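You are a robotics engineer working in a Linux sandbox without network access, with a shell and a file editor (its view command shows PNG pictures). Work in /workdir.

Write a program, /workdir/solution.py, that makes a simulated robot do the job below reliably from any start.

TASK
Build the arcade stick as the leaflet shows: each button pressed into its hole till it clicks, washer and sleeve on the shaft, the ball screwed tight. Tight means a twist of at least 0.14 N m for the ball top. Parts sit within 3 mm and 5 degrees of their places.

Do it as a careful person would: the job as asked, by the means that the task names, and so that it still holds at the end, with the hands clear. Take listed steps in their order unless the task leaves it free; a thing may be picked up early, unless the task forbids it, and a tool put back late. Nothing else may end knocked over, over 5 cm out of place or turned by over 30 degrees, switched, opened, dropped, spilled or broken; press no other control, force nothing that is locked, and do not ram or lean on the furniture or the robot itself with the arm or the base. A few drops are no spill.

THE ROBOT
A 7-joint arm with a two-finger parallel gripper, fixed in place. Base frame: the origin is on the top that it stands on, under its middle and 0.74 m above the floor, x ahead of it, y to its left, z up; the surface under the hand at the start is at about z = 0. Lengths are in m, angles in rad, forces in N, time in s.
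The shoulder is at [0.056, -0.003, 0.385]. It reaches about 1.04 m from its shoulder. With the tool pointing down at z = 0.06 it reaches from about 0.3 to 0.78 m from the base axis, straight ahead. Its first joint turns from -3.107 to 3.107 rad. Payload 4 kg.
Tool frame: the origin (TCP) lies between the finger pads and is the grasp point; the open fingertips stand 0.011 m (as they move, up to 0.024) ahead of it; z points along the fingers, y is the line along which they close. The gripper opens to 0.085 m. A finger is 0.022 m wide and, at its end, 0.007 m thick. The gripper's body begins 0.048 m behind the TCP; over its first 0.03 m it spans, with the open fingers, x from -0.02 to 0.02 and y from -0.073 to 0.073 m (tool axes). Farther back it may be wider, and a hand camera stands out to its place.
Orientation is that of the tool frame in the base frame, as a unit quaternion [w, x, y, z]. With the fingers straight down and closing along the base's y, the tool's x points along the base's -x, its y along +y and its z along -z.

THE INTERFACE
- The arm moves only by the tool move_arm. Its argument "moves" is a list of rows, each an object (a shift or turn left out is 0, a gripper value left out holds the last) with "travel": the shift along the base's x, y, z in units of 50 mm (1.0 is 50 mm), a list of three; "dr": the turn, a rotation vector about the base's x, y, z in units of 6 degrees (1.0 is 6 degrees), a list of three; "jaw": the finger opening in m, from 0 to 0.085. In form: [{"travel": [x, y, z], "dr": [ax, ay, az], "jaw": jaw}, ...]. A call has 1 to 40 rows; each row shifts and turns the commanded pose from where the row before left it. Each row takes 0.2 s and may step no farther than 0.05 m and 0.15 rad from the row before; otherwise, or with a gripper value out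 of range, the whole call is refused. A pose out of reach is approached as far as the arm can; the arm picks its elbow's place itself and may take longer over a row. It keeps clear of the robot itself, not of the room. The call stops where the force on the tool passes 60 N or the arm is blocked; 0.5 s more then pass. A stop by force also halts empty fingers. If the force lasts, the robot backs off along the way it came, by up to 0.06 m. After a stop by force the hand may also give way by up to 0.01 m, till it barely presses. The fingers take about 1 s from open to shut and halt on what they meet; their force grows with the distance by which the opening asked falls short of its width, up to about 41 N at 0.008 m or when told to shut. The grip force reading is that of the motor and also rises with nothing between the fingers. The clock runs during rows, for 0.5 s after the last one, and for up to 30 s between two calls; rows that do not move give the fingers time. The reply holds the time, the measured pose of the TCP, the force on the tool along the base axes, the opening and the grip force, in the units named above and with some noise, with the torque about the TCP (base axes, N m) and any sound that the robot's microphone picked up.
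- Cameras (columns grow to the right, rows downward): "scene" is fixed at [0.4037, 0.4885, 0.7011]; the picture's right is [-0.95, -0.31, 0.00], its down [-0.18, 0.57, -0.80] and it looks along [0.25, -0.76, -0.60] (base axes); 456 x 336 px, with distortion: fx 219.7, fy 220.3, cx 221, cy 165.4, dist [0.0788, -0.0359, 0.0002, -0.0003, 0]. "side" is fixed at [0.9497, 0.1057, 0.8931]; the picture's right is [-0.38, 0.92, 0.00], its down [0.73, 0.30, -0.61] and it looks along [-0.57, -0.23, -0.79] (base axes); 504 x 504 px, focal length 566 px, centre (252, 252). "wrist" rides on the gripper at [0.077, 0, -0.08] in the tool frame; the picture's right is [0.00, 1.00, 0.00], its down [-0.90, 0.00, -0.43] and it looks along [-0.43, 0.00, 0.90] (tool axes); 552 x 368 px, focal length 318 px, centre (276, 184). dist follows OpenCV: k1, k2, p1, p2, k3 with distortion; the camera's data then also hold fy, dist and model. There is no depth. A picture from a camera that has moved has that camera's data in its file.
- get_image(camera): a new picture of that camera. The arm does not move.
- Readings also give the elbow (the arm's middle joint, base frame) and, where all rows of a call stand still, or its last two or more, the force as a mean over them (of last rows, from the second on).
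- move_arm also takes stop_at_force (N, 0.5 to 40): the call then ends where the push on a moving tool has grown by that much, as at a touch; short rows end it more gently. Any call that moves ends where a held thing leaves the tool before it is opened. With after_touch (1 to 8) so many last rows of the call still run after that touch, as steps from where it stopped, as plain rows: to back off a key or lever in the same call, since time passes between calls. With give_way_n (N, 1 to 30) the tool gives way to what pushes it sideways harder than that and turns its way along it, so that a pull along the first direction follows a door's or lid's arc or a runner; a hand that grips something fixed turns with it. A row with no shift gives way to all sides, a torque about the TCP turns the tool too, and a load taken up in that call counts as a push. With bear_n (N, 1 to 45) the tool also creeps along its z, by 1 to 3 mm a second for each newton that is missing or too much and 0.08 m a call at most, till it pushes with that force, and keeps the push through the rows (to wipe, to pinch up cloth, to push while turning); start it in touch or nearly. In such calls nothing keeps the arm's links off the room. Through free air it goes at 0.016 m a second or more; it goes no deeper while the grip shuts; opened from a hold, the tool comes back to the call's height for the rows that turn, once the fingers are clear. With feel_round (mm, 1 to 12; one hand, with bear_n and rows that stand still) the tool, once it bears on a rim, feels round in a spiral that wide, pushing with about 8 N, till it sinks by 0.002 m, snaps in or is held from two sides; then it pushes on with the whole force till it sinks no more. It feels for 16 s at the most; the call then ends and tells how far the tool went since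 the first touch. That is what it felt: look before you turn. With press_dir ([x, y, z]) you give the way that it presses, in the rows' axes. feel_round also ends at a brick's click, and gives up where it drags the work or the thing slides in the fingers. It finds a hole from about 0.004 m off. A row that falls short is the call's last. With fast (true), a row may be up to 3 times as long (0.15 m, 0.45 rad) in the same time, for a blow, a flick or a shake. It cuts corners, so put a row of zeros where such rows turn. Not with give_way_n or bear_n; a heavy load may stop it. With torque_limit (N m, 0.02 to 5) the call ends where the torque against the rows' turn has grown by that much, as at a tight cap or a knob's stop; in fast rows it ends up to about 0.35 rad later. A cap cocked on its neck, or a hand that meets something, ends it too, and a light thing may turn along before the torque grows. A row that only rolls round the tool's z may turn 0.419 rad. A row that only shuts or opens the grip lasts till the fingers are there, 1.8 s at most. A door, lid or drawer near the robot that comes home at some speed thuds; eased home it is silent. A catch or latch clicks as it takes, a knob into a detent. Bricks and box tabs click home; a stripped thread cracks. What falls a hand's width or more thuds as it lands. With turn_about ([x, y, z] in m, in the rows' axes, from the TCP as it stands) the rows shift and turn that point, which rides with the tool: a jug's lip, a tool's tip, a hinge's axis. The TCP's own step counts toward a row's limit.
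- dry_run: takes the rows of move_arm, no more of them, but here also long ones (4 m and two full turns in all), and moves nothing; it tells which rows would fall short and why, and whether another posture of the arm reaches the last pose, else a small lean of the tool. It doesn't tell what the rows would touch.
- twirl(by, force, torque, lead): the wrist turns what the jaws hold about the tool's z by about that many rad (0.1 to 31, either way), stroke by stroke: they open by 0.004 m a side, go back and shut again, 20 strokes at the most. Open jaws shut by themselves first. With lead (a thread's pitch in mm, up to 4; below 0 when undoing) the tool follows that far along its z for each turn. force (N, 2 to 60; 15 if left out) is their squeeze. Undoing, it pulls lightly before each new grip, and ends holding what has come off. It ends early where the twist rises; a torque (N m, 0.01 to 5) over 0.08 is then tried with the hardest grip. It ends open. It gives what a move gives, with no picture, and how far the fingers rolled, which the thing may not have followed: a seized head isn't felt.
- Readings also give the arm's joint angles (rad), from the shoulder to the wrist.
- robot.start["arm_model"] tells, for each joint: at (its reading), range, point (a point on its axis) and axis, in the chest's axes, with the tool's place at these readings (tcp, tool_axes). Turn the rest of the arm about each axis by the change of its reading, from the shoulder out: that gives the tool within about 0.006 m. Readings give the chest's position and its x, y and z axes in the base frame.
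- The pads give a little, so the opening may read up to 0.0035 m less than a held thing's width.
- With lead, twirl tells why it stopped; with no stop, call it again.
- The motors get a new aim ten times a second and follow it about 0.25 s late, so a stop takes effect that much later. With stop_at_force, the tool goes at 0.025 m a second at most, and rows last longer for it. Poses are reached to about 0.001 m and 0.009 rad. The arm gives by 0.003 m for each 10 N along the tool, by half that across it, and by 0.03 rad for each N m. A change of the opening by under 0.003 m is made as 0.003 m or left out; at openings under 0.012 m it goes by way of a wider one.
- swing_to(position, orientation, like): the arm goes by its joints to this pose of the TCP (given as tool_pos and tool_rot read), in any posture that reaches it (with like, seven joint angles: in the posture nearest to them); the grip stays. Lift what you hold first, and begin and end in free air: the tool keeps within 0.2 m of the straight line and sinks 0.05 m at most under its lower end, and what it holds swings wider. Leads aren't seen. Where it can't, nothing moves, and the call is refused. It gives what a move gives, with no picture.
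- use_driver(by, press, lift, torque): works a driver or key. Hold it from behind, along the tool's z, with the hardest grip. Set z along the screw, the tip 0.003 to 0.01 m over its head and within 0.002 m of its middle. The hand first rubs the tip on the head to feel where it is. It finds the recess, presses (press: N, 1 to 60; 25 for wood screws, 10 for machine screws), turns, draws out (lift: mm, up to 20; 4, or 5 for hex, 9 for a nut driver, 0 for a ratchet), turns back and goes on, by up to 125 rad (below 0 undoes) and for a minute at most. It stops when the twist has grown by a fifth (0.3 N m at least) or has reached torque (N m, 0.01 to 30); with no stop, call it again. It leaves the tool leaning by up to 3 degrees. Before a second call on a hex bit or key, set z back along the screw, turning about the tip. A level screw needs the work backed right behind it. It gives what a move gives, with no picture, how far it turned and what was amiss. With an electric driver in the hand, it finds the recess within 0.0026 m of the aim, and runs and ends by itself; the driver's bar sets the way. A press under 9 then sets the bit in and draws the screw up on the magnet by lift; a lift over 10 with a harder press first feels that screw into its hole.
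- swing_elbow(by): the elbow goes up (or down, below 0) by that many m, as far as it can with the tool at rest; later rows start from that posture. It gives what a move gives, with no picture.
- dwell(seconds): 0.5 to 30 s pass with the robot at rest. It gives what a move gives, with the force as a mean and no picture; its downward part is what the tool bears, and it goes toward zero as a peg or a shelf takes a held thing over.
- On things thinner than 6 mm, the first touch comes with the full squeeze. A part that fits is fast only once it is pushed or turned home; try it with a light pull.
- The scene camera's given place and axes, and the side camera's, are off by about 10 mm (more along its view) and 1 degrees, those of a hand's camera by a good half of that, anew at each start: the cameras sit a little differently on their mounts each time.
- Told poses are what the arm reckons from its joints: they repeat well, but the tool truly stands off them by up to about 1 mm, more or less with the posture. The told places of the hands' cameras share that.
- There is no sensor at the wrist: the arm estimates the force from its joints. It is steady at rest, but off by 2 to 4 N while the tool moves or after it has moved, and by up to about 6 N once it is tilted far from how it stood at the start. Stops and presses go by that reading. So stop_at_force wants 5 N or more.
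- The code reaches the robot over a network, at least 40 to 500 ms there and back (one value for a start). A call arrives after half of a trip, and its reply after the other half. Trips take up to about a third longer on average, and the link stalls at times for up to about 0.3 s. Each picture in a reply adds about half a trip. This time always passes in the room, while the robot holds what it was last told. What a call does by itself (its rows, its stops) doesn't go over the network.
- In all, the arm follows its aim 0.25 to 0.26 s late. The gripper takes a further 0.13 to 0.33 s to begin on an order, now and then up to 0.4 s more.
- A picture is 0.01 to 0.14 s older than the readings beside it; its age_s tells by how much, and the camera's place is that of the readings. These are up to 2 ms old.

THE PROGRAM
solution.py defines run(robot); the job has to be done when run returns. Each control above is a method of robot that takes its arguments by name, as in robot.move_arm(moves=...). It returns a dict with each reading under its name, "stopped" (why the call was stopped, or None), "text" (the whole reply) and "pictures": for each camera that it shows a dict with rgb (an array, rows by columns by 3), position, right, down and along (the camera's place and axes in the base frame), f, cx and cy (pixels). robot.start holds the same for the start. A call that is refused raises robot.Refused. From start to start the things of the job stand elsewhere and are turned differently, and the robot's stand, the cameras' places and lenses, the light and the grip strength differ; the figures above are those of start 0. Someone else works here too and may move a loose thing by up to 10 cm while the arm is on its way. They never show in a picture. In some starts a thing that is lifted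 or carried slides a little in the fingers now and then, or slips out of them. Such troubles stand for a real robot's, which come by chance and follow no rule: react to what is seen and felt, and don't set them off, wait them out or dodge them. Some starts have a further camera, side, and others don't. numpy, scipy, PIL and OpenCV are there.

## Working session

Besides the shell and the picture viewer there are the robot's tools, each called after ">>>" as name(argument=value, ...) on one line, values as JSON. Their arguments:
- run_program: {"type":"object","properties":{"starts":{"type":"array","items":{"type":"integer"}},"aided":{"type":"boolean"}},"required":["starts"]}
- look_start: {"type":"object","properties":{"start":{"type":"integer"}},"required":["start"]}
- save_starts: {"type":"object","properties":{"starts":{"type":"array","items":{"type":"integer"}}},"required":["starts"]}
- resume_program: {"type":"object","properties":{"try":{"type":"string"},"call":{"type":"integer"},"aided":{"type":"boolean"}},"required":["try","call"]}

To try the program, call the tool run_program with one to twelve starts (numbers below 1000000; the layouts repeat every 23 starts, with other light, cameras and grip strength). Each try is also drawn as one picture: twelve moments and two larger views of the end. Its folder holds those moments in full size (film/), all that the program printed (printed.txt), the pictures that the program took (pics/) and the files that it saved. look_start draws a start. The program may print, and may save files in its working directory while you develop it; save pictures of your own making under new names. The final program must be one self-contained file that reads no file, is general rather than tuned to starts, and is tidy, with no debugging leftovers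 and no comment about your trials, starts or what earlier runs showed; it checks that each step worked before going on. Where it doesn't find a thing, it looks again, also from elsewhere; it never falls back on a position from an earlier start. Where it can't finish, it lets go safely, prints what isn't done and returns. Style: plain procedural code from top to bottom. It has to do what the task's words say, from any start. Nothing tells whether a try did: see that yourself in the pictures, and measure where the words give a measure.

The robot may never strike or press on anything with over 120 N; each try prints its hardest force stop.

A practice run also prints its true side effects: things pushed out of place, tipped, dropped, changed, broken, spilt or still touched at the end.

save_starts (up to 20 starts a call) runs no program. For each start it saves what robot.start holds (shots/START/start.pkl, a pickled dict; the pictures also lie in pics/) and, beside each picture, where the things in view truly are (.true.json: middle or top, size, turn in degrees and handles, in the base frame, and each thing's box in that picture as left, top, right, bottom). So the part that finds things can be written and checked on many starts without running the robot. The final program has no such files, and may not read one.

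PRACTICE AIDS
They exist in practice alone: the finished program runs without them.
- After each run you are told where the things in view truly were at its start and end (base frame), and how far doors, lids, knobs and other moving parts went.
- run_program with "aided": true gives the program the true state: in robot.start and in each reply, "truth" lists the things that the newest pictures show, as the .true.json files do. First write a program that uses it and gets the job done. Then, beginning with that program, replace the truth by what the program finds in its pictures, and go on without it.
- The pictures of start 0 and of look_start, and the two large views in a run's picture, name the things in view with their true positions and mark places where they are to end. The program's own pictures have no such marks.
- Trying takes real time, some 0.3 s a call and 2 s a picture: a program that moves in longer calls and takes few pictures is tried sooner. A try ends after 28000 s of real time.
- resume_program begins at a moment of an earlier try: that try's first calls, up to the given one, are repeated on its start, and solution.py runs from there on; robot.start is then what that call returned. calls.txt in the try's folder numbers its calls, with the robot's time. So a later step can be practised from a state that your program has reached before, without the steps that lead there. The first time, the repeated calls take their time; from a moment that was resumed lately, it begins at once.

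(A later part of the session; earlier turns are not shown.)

View /workdir/view/side0.png

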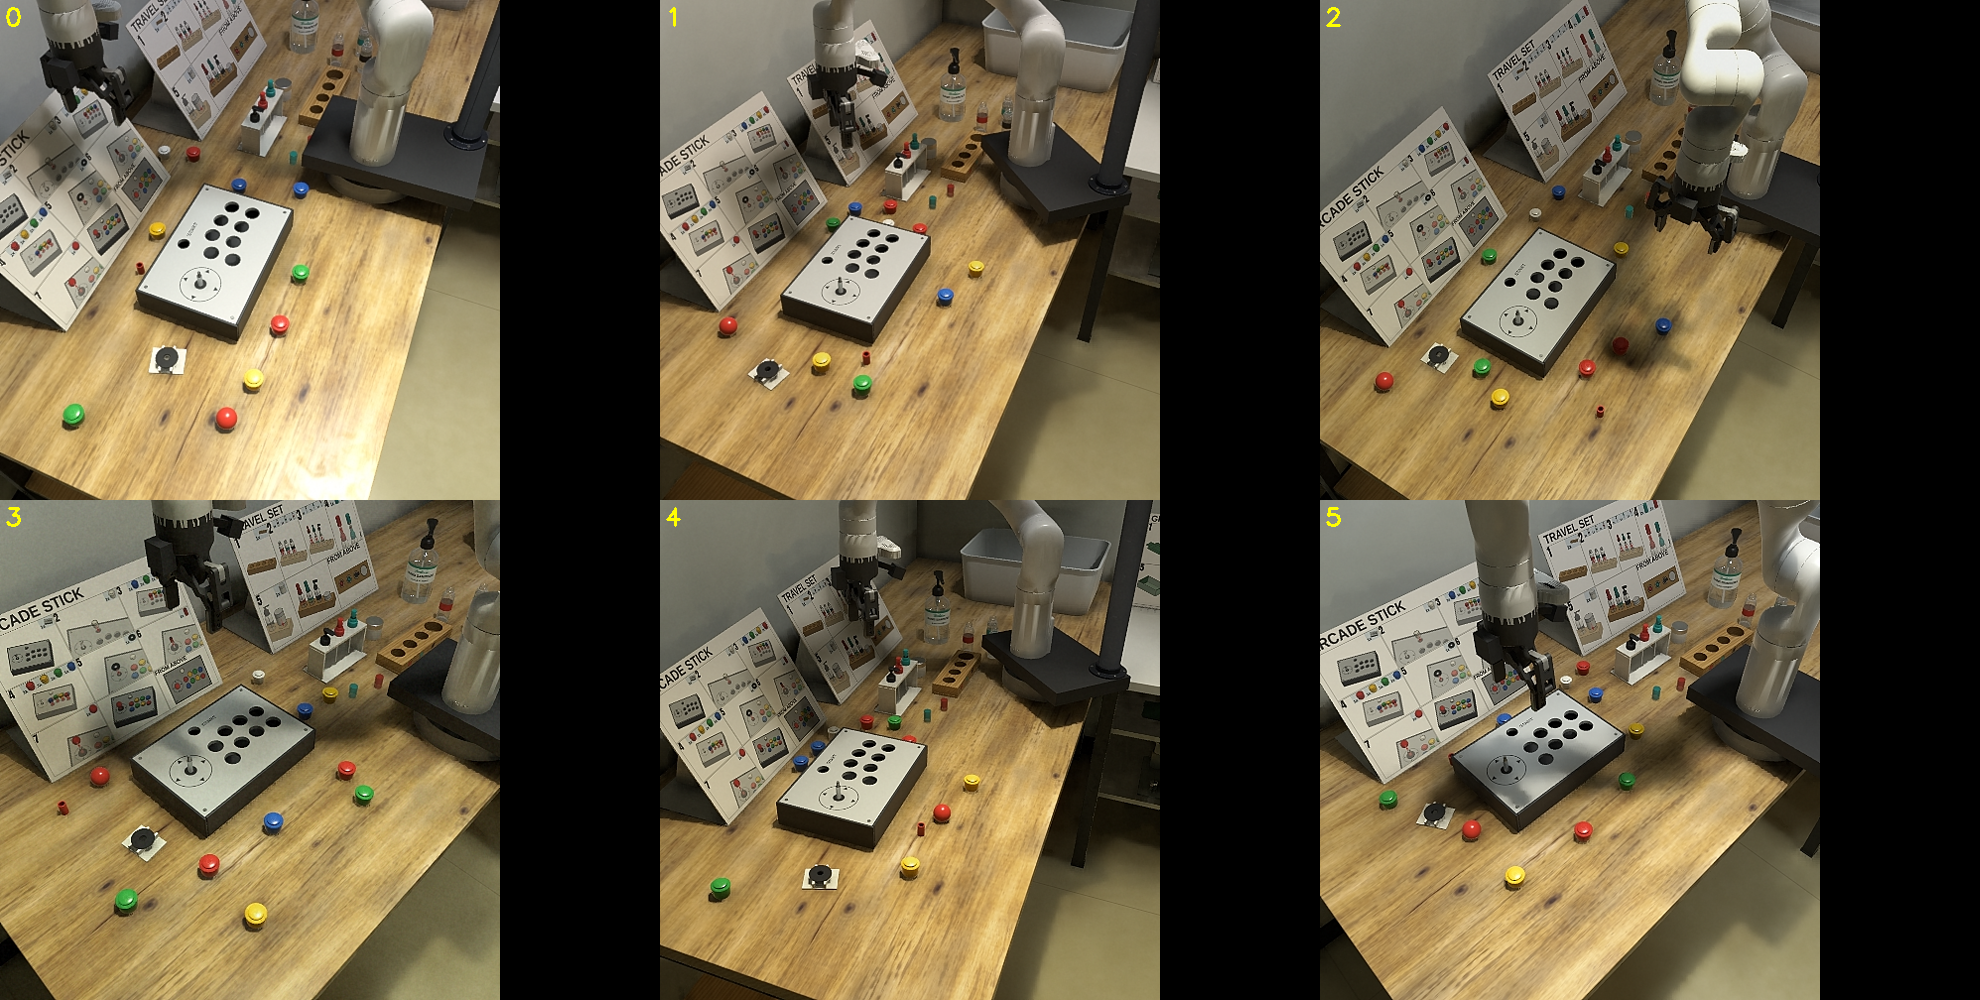

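View /workdir/view/side1.png

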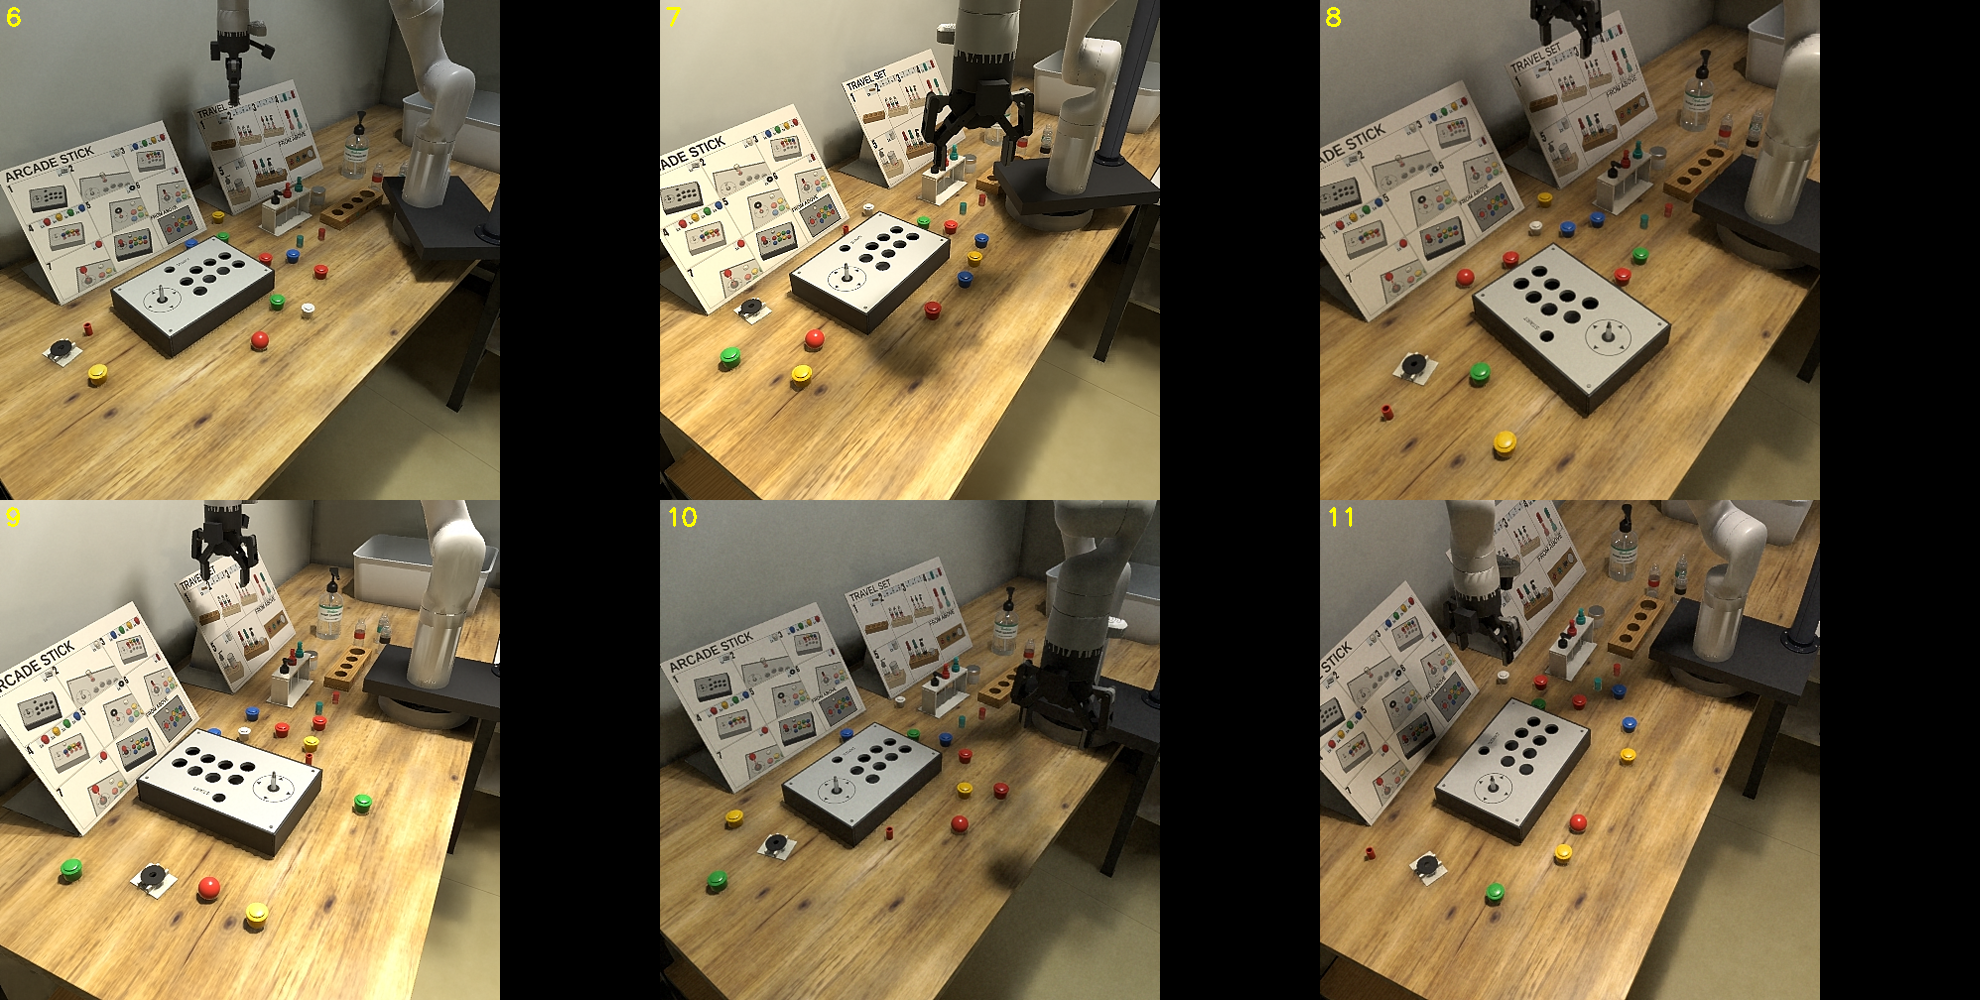

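View /workdir/view/side2.png

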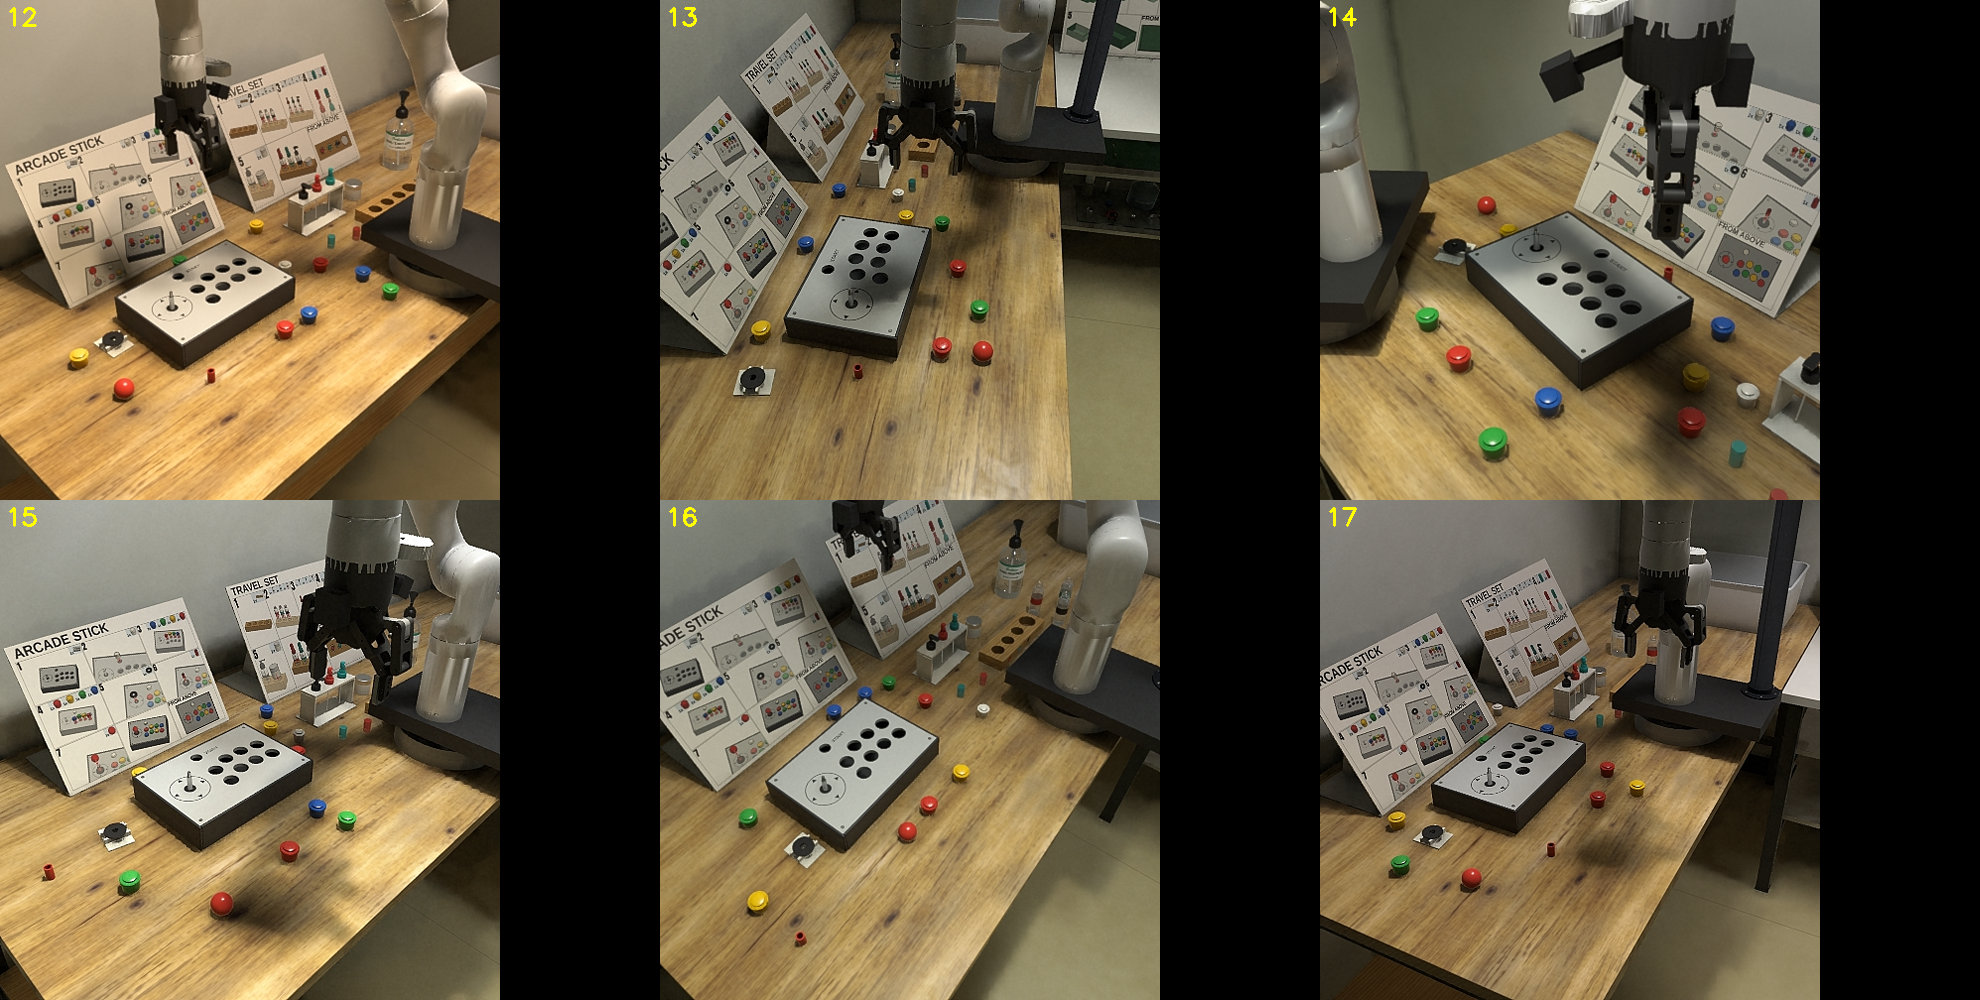

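View /workdir/view/side3.png

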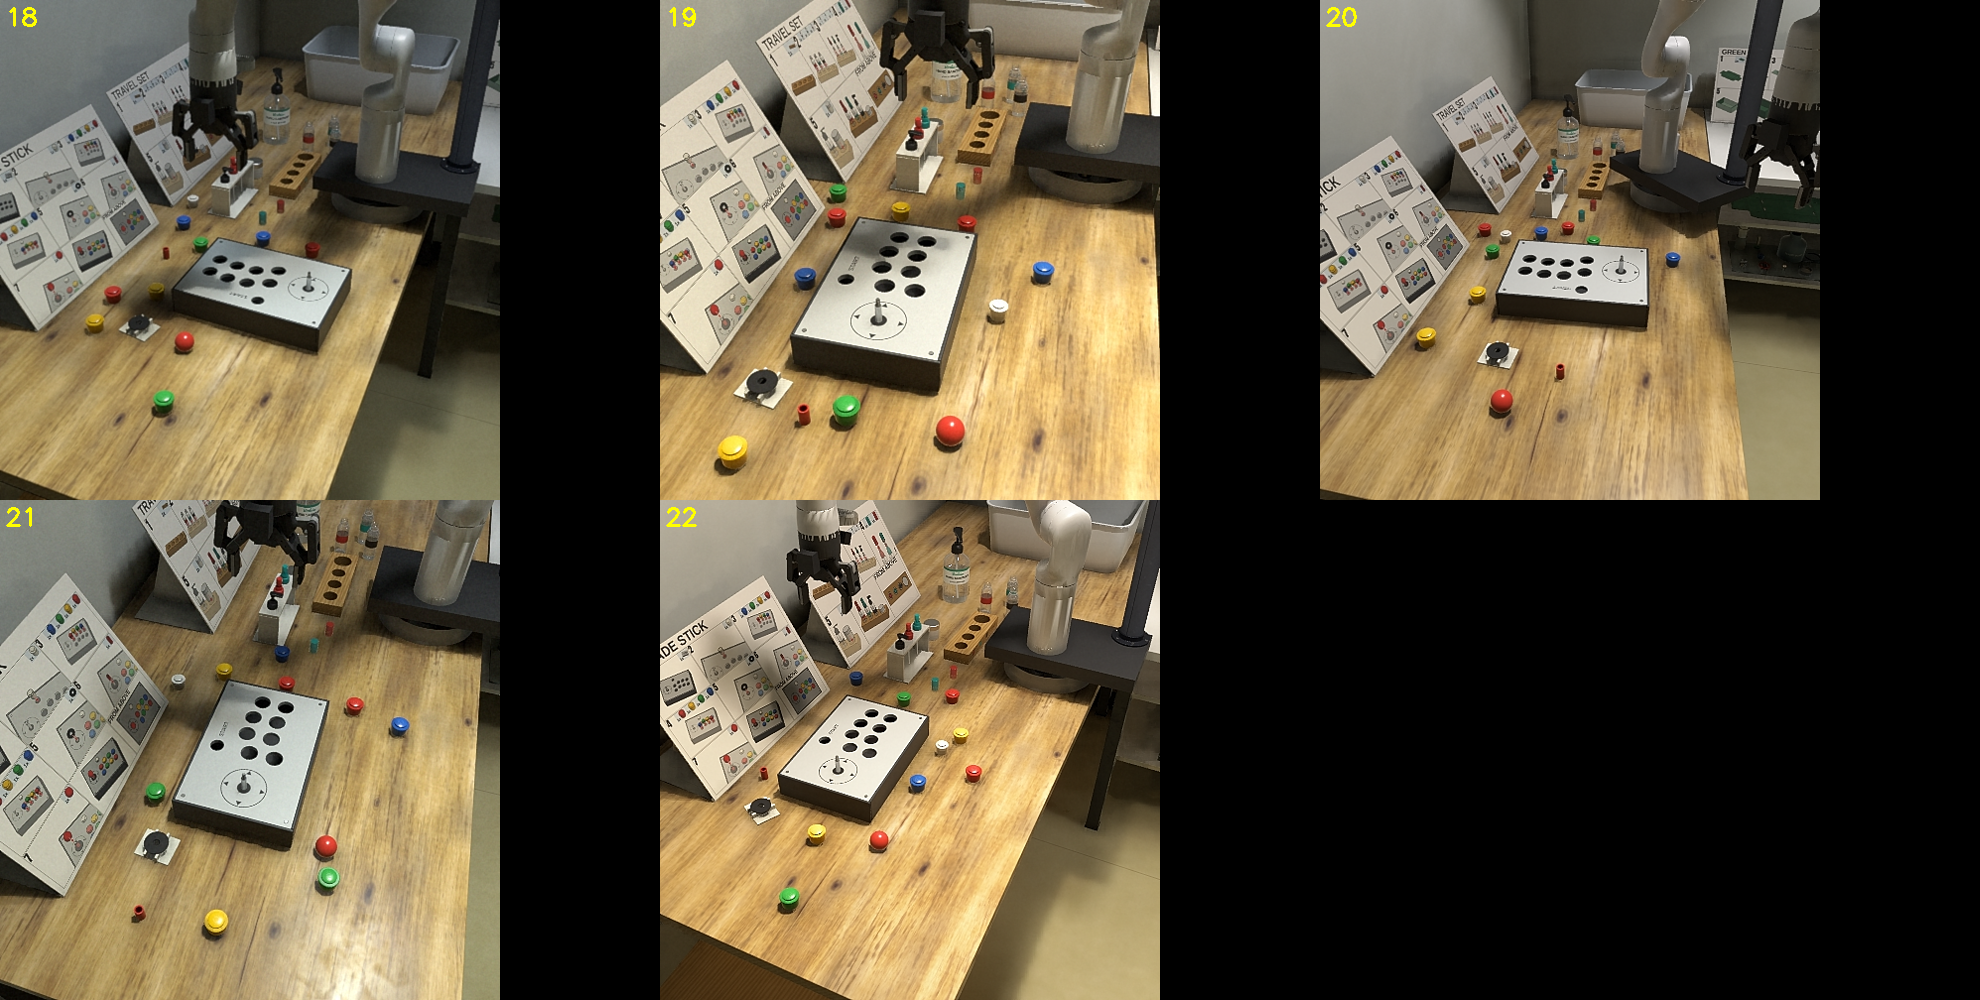

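View /workdir/view/scene0.png

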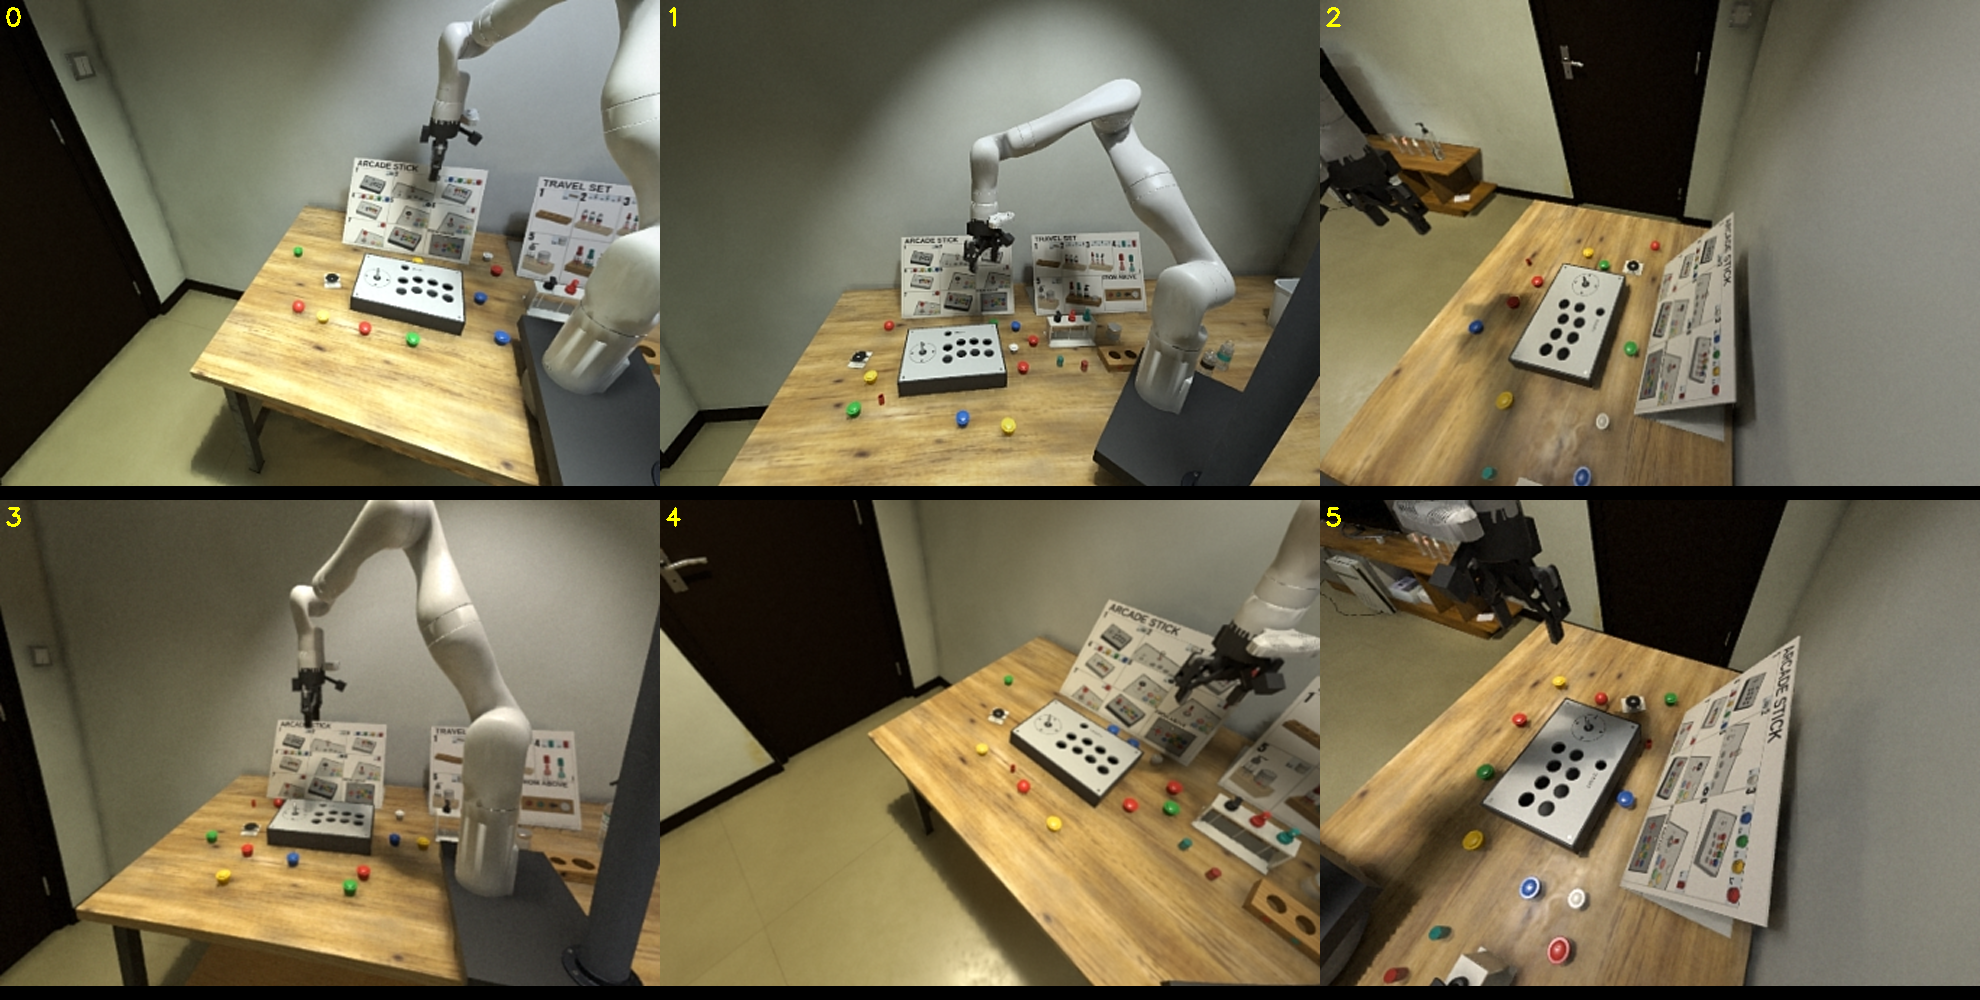

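```bash
cd /workdir && mkdir -p dev && cat > dev/base.py <<'EOF'
import numpy as np, cv2, pickle
from scipy.spatial.transform import Rotation as Rot

class S: pass
def rot_of(q): return Rot.from_quat([q[1],q[2],q[3],q[0]]).as_matrix()
def quat_of(R):
    q=Rot.from_matrix(R).as_quat(); return [q[3],q[0],q[1],q[2]]
def down(yaw,pitch=0.0):
    return Rot.from_euler('z',yaw).as_matrix()@Rot.from_euler('y',pitch).as_matrix()@np.diag([-1.,1,-1])
def note(r,tag=''):
    S.r=r
    print(tag,'t=%.1f'%r['time'],'pos',r['tool_pos'],'F',r['contact_force'],'T',r['torque'],'w',r['gripper_width'],'g',r['grasp_force'],'stop',r['stopped'],'q',r['joint angles'])
    ex=[l for l in r['text'].split('\n') if l.split(':')[0] not in('time','tool_pos','tool_rot','contact_force','torque','gripper_width','grasp_force','joint angles','elbow','chest position','chest axes')]
    if ex: print('    ',ex)
    return r
def rows_to(p0,R0,p1,R1,step=0.045,ang=0.14):
    d=np.array(p1)-p0; rv=Rot.from_matrix(R1@R0.T).as_rotvec()
    n=max(1,int(np.ceil(max(np.linalg.norm(d)/step,np.linalg.norm(rv)/ang))))
    return [dict(travel=list(d/n/0.05),dr=list(np.degrees(rv)/n/6)) for _ in range(n)]
def go(robot,p,R=None,jaw=None,tag='go',step=0.045,**kw):
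    p0=np.array(S.r['tool_pos']);R0=rot_of(S.r['tool_rot'])
    rows=rows_to(p0,R0,p,R0 if R is None else R,step)
    if jaw is not None: rows[0]['jaw']=jaw
    for i in range(0,len(rows),40): r=note(robot.move_arm(moves=rows[i:i+40],**kw),tag)
    return r
def snap(robot,name,cam='wrist'):
    r=robot.get_image(camera=cam)
    pickle.dump(r,open(name+'.pkl','wb'))
    return r
EOF
cat dev/base.py > solution.py; cat >> solution.py <<'EOF'
def run(robot):
    S.r=robot.start
    print(robot.start.keys(), dir(robot))
    r=go(robot,[0.4,-0.25,0.33],down(-np.pi/2))
    print(r.keys(), r['text'], r['pictures'].keys())
    R=down(-np.pi/2,-0.45)
    cam=np.array([0.077,0,-0.08]); al=np.array([-0.43,0,0.9])
    n=np.array([0,0.82,0.57]); up=np.array([0,-0.57,0.82])
    c0=np.array([0.408,-0.497,0.133])
    p=c0-R@al*0.40-R@cam
    go(robot,p,R); snap(robot,'whole')
    k=0
    for v in (0.075,-0.015,-0.105):
        for u in (0.135,0,-0.135):
            c=c0+up*v+np.array([u,0,0])
            p=c-R@al*0.19-R@cam
            go(robot,p,R); snap(robot,'leaf%d'%k); k+=1
    go(robot,[0.375,-0.205,0.25],down(-np.pi/2))
    snap(robot,'case')
EOF
```

```text
(no output)
```

>>> run_program(starts=[0], aided=true)

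```text
start 0: the program ran to its end; ended at 25 s after 23 calls; force stops 0; side effects: none; picture: runs/003_start0/film.png
truly, at the start (base frame, m): arcade stick case middle [0.375, -0.205, 0.047], turned 180.0 degrees; dust washer middle [0.599, -0.204, 0.016], turned -71.0 degrees; shaft sleeve middle [0.448, -0.341, 0.012], turned -66.0 degrees; red arcade button middle [0.466, -0.046, 0.014], turned -103.0 degrees; yellow arcade button middle [0.581, -0.05, 0.014], turned 109.0 degrees; green arcade button middle [0.346, -0.049, 0.014], turned -31.0 degrees; blue arcade button middle [0.177, -0.249, 0.014], turned 79.0 degrees; blue arcade button middle [0.139, -0.121, 0.014], turned -40.0 degrees; green arcade button middle [0.747, -0.295, 0.014], turned -176.0 degrees; yellow arcade button middle [0.354, -0.353, 0.014], turned 9.0 degrees; red arcade button middle [0.122, -0.385, 0.014], turned -145.0 degrees; small arcade button middle [0.142, -0.449, 0.014], turned 2.0 degrees; ball top middle [0.658, -0.065, 0.016], turned 111.0 degrees; arcade stick leaflet middle [0.408, -0.5, 0.133], turned -179.0 degrees; black lotion pump middle [0.033, -0.265, 0.111], slid to -0.0 (shut 0.0, open 0.006); black lotion top middle [0.033, -0.27, 0.053], turned 90.0 degrees
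truly, at the end (base frame, m): arcade stick case middle [0.375, -0.205, 0.047], turned 180.0 degrees; dust washer middle [0.599, -0.204, 0.016], turned -71.0 degrees; shaft sleeve middle [0.448, -0.341, 0.012], turned -66.0 degrees; red arcade button middle [0.466, -0.046, 0.014], turned -103.0 degrees; yellow arcade button middle [0.581, -0.05, 0.014], turned 109.0 degrees; green arcade button middle [0.346, -0.049, 0.014], turned -31.0 degrees; blue arcade button middle [0.177, -0.249, 0.014], turned 79.0 degrees; blue arcade button middle [0.139, -0.121, 0.014], turned -40.0 degrees; green arcade button middle [0.747, -0.295, 0.014], turned -176.0 degrees; yellow arcade button middle [0.354, -0.353, 0.014], turned 9.0 degrees; red arcade button middle [0.122, -0.385, 0.014], turned -145.0 degrees; small arcade button middle [0.142, -0.449, 0.014], turned 2.0 degrees; ball top middle [0.658, -0.065, 0.016], turned 111.0 degrees; washer rest middle [0.599, -0.204, 0.007], turned -71.0 degrees; arcade stick leaflet middle [0.408, -0.5, 0.133], turned -179.0 degrees; black lotion pump middle [0.033, -0.265, 0.111], slid to -0.0 (shut 0.0, open 0.006)
truly, parts that move: black lotion pump slides from 0 (shut) to 6 (open) mm: -0 at the start, -0 to -0 on the way, -0 at the end
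each, approached as far as the arm can: row 3 (row 3: joint 7 at its end (1 is at the shoulder); short by 0.032 m and 0.0 rad)', "joints allow a turn about the tool's z of: [0.0, -6.109]"]
go t=10.5 pos [0.409, -0.4958, 0.2752] F [2.5, -1.4, 0.2] T [0.08, 0.39, -0.25] w 0.0851 g 0.0 stop None q [-0.188, 1.518, 2.1, 1.583, -1.609, 1.66, -2.939]
     ["joints allow a turn about the tool's z of: [0.0, -6.109]"]
go t=12.1 pos [0.2725, -0.496, 0.2743] F [1.6, -1.6, -0.4] T [0.23, 0.36, -0.29] w 0.0851 g 0.0 stop None q [-0.319, 1.48, 2.096, 1.866, -1.592, 1.688, -2.527]
     ["joints allow a turn about the tool's z of: [0.524, -5.585]"]
go t=15.0 pos [0.454, -0.462, 0.2242] F [3.3, -1.1, -0.9] T [0.05, 0.6, -0.31] w 0.0851 g 0.0 stop None q [-0.037, 1.508, 1.909, 1.593, -1.527, 1.456, -3.065]
     ['out of reach, approached as far as the arm can: row 5 (row 5: joint 7 at its end (1 is at the shoulder); short by 0.012 m and 0.0 rad)', "joints allow a turn about the tool's z of: [0.0, -6.109]"]
go t=16.1 pos [0.4079, -0.4443, 0.2007] F [4.4, 1.3, 0.4] T [0.0, 0.62, -0.46] w 0.0851 g 0.1 stop None q [-0.005, 1.539, 1.885, 1.794, -1.578, 1.431, -2.896]
     ["joints allow a turn about the tool's z of: [0.0, -5.934]"]
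go t=18.2 pos [0.2728, -0.4451, 0.2009] F [3.7, -0.9, 0.7] T [0.32, 0.43, -0.26] w 0.0851 g 0.1 stop None q [-0.152, 1.485, 1.887, 2.098, -1.632, 1.456, -2.44]
     ["joints allow a turn about the tool's z of: [0.524, -5.585]"]
go t=20.9 pos [0.456, -0.4104, 0.1507] F [2.3, 0.3, -1.2] T [0.03, 0.39, -0.36] w 0.0851 g 0.1 stop None q [0.115, 1.531, 1.71, 1.756, -1.543, 1.253, -3.058]
     ['out of reach, approached as far as the arm can: row 5 (row 5: joint 7 at its end (1 is at the shoulder); short by 0.01 m and 0.0 rad)', "joints allow a turn about the tool's z of: [0.0, -6.109]"]
go t=22.0 pos [0.4079, -0.3926, 0.1263] F [2.8, 1.4, -1.2] T [-0.11, 0.46, -0.22] w 0.0851 g 0.1 stop None q [0.143, 1.562, 1.672, 1.941, -1.632, 1.223, -2.902]
     ["joints allow a turn about the tool's z of: [0.175, -6.109]"]
go t=23.3 pos [0.2728, -0.3937, 0.127] F [3.1, -0.9, -1.9] T [0.0, 0.56, -0.25] w 0.0851 g 0.1 stop None q [-0.028, 1.534, 1.676, 2.267, -1.784, 1.297, -2.377]
     ["joints allow a turn about the tool's z of: [0.698, -5.585]"]
go t=25.3 pos [0.3748, -0.2046, 0.2501] F [2.5, 0.4, 0.0] T [-0.1, 0.38, -0.02] w 0.0851 g 0.1 stop None q [0.298, 1.197, 1.878, 2.004, -1.098, 1.67, -2.922]
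     ["joints allow a turn about the tool's z of: [0.175, -6.283]"]
```

```bash
cd /workdir && ls runs/003_start0 runs/003_start0/pics; head -c 3500 runs/003_start0/printed.txt; head -5 runs/003_start0/calls.txt | cut -c1-300; python3 -c "
import pickle,cv2,numpy as np
ims=[pickle.load(open('runs/003_start0/leaf%d.pkl'%k,'rb'))['pictures']['wrist']['rgb'][::-1,::-1,::-1] for k in range(9)]
cv2.imwrite('view/a.png',np.vstack([np.hstack(ims[i:i+3]) for i in (0,3,6)]))
im=pickle.load(open('runs/003_start0/whole.pkl','rb'))['pictures']['wrist']['rgb'][::-1,::-1,::-1]
cv2.imwrite('view/b.png',cv2.resize(im,None,fx=2.5,fy=2.5,interpolation=cv2.INTER_CUBIC))
"
```

```text
runs/003_start0:
calls.txt
case.pkl
film
film.png
leaf0.pkl
leaf1.pkl
leaf2.pkl
leaf3.pkl
leaf4.pkl
leaf5.pkl
leaf6.pkl
leaf7.pkl
leaf8.pkl
pics
printed.txt
solution.py
whole.pkl

runs/003_start0/pics:
000_scene.json
000_scene.png
000_side.json
000_side.png
000_wrist.json
000_wrist.png
004_wrist.json
004_wrist.png
006_wrist.json
006_wrist.png
008_wrist.json
008_wrist.png
011_wrist.json
011_wrist.png
013_wrist.json
013_wrist.png
015_wrist.json
015_wrist.png
018_wrist.json
018_wrist.png
020_wrist.json
020_wrist.png
022_wrist.json
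022_wrist.png
025_wrist.json
025_wrist.png
027_wrist.json
027_wrist.png
dict_keys(['stopped', 'text', 'time', 'tool_pos', 'tool_rot', 'contact_force', 'torque', 'gripper_width', 'grasp_force', 'joint angles', 'elbow', 'chest position', 'chest axes', 'truth', 'pictures', 'arm_model']) ['Refused', '__class__', '__delattr__', '__dict__', '__dir__', '__doc__', '__eq__', '__firstlineno__', '__format__', '__ge__', '__getattr__', '__getattribute__', '__getstate__', '__gt__', '__hash__', '__init__', '__init_subclass__', '__le__', '__lt__', '__module__', '__ne__', '__new__', '__reduce__', '__reduce_ex__', '__repr__', '__setattr__', '__sizeof__', '__static_attributes__', '__str__', '__subclasshook__', '__weakref__', '_answer', '_n', 'start']
go t=4.1 pos [0.3994, -0.2495, 0.3296] F [1.9, 0.7, -1.3] T [-0.16, 0.22, -0.15] w 0.0851 g 0.2 stop None q [0.204, 1.04, 1.861, 1.726, -0.99, 1.737, -3.063]
     ["joints allow a turn about the tool's z of: [0.0, -6.283]"]
dict_keys(['stopped', 'text', 'time', 'tool_pos', 'tool_rot', 'contact_force', 'torque', 'gripper_width', 'grasp_force', 'joint angles', 'elbow', "joints allow a turn about the tool's z of", 'chest position', 'chest axes', 'truth', 'pictures']) time: 4.1
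tool_pos: [0.3994, -0.2495, 0.3296]
tool_rot: [-0.001, 0.708, 0.706, -0.001]
contact_force: [1.9, 0.7, -1.3]
torque: [-0.16, 0.22, -0.15]
gripper_width: 0.0851
grasp_force: 0.2
joint angles: [0.204, 1.04, 1.861, 1.726, -0.99, 1.737, -3.063]
elbow: [0.4211, 0.061, 0.592]
joints allow a turn about the tool's z of: [0.0, -6.283]
chest position: [-0.0, 0.0, 0.3846]
chest axes: [[1.0, 0.0, 0.0], [0.0, 1.0, 0.0], [0.0, 0.0, 1.0]] dict_keys([])
go t=6.3 pos [0.4077, -0.2889, 0.3435] F [4.3, 0.0, 0.1] T [0.0, 0.53, -0.49] w 0.0851 g 0.1 stop None q [0.414, 1.21, 2.07, 1.89, -1.089, 1.442, -3.056]
     ["joints allow a turn about the tool's z of: [0.0, -6.283]"]
go t=8.3 pos [0.4588, -0.3661, 0.3171] F [4.5, 0.2, 0.4] T [-0.08, 0.51, -0.33] w 0.0851 g 0.0 stop None q [0.033, 1.569, 2.346, 1.665, -1.52, 1.89, -3.061]
     ['out of reach, approached as far as the arm can: row 3 (row 3: joint 7 at its end (1 is at the shoulder); short by 0.032 m and 0.0 rad)', "joints allow a turn about the tool's z of: [0.0, -6.109]"]
go t=10.5 pos [0.409, -0.4958, 0.2752] F [2.5, -1.4, 0.2] T [0.08, 0.39, -0.25] w 0.0851 g 0.0 stop None q [-0.188, 1.518, 2.1, 1.583, -1.609, 1.66, -2.939]
     ["joints allow a turn about the tool's z of: [0.0, -6.109]"]
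go t=12.1 pos [0.2725, -0.496, 0.2743] F [1.6, -1.6, -0.4] T [0.23, 0.36, -0.29] w 0.0851 g 0.0 stop None q [-0.319, 1.48, 2.096, 1.866, -1.592, 1.688, -2.527]
     ["joints allow a turn about the tool's z of: [0.524, -5.585]"]
go t=15.0 pos [0.454, -0.462, 0.2242] F [3.3, -1.1, -0.9] T [0.05, 0.6, -0.31] w 0.0851 g 0.0 stop None q [-0.037, 1.508, 1.909, 1.593, -1.527, 1.456, -3.065]
     ['out of reach, approached as far as the arm can: row 5 (row 5: joint 7 at its end (1 is at the shoulder); short by 0.012 m and 0.0 rad)', "joints allow a turn about the tool's z of: [0.0, -6.109]"]
go t=16.1 pos [0.4079, -0.4443, 0.2007] F [4.4, 1.3, 0.4] T [0.0, 0.62, -0.46] w 0.0851 g 0.1 stop None q [-0.005, 1.539, 1.885, 1.794, -1.578, 1.431, -2.896]
     ["joints allow a turn about the tool's z of: [0.0, -5.934]"]
go t=18.2 pos [0.2728, -0.4451, 0.2009] F [3.7, -0.9, 0.7] T [0.32, 0.43, -0.26] w 0.0851 g 0.1 stop None q [-0.152, 1.485, 1.887, 2.098, -1.632, 1.456, -2.44]
     ["joints allow a turn about the tool's z of: [0.524, -5.585]"]
go t=20.9 pos [0.456, -0.4104, 0.1507] F [2.3, 0.3, -1.2] T [1 4.1 s move_arm
2 6.3 s move_arm
3 6.3 s get_image
4 8.3 s move_arm
5 8.3 s get_image
```

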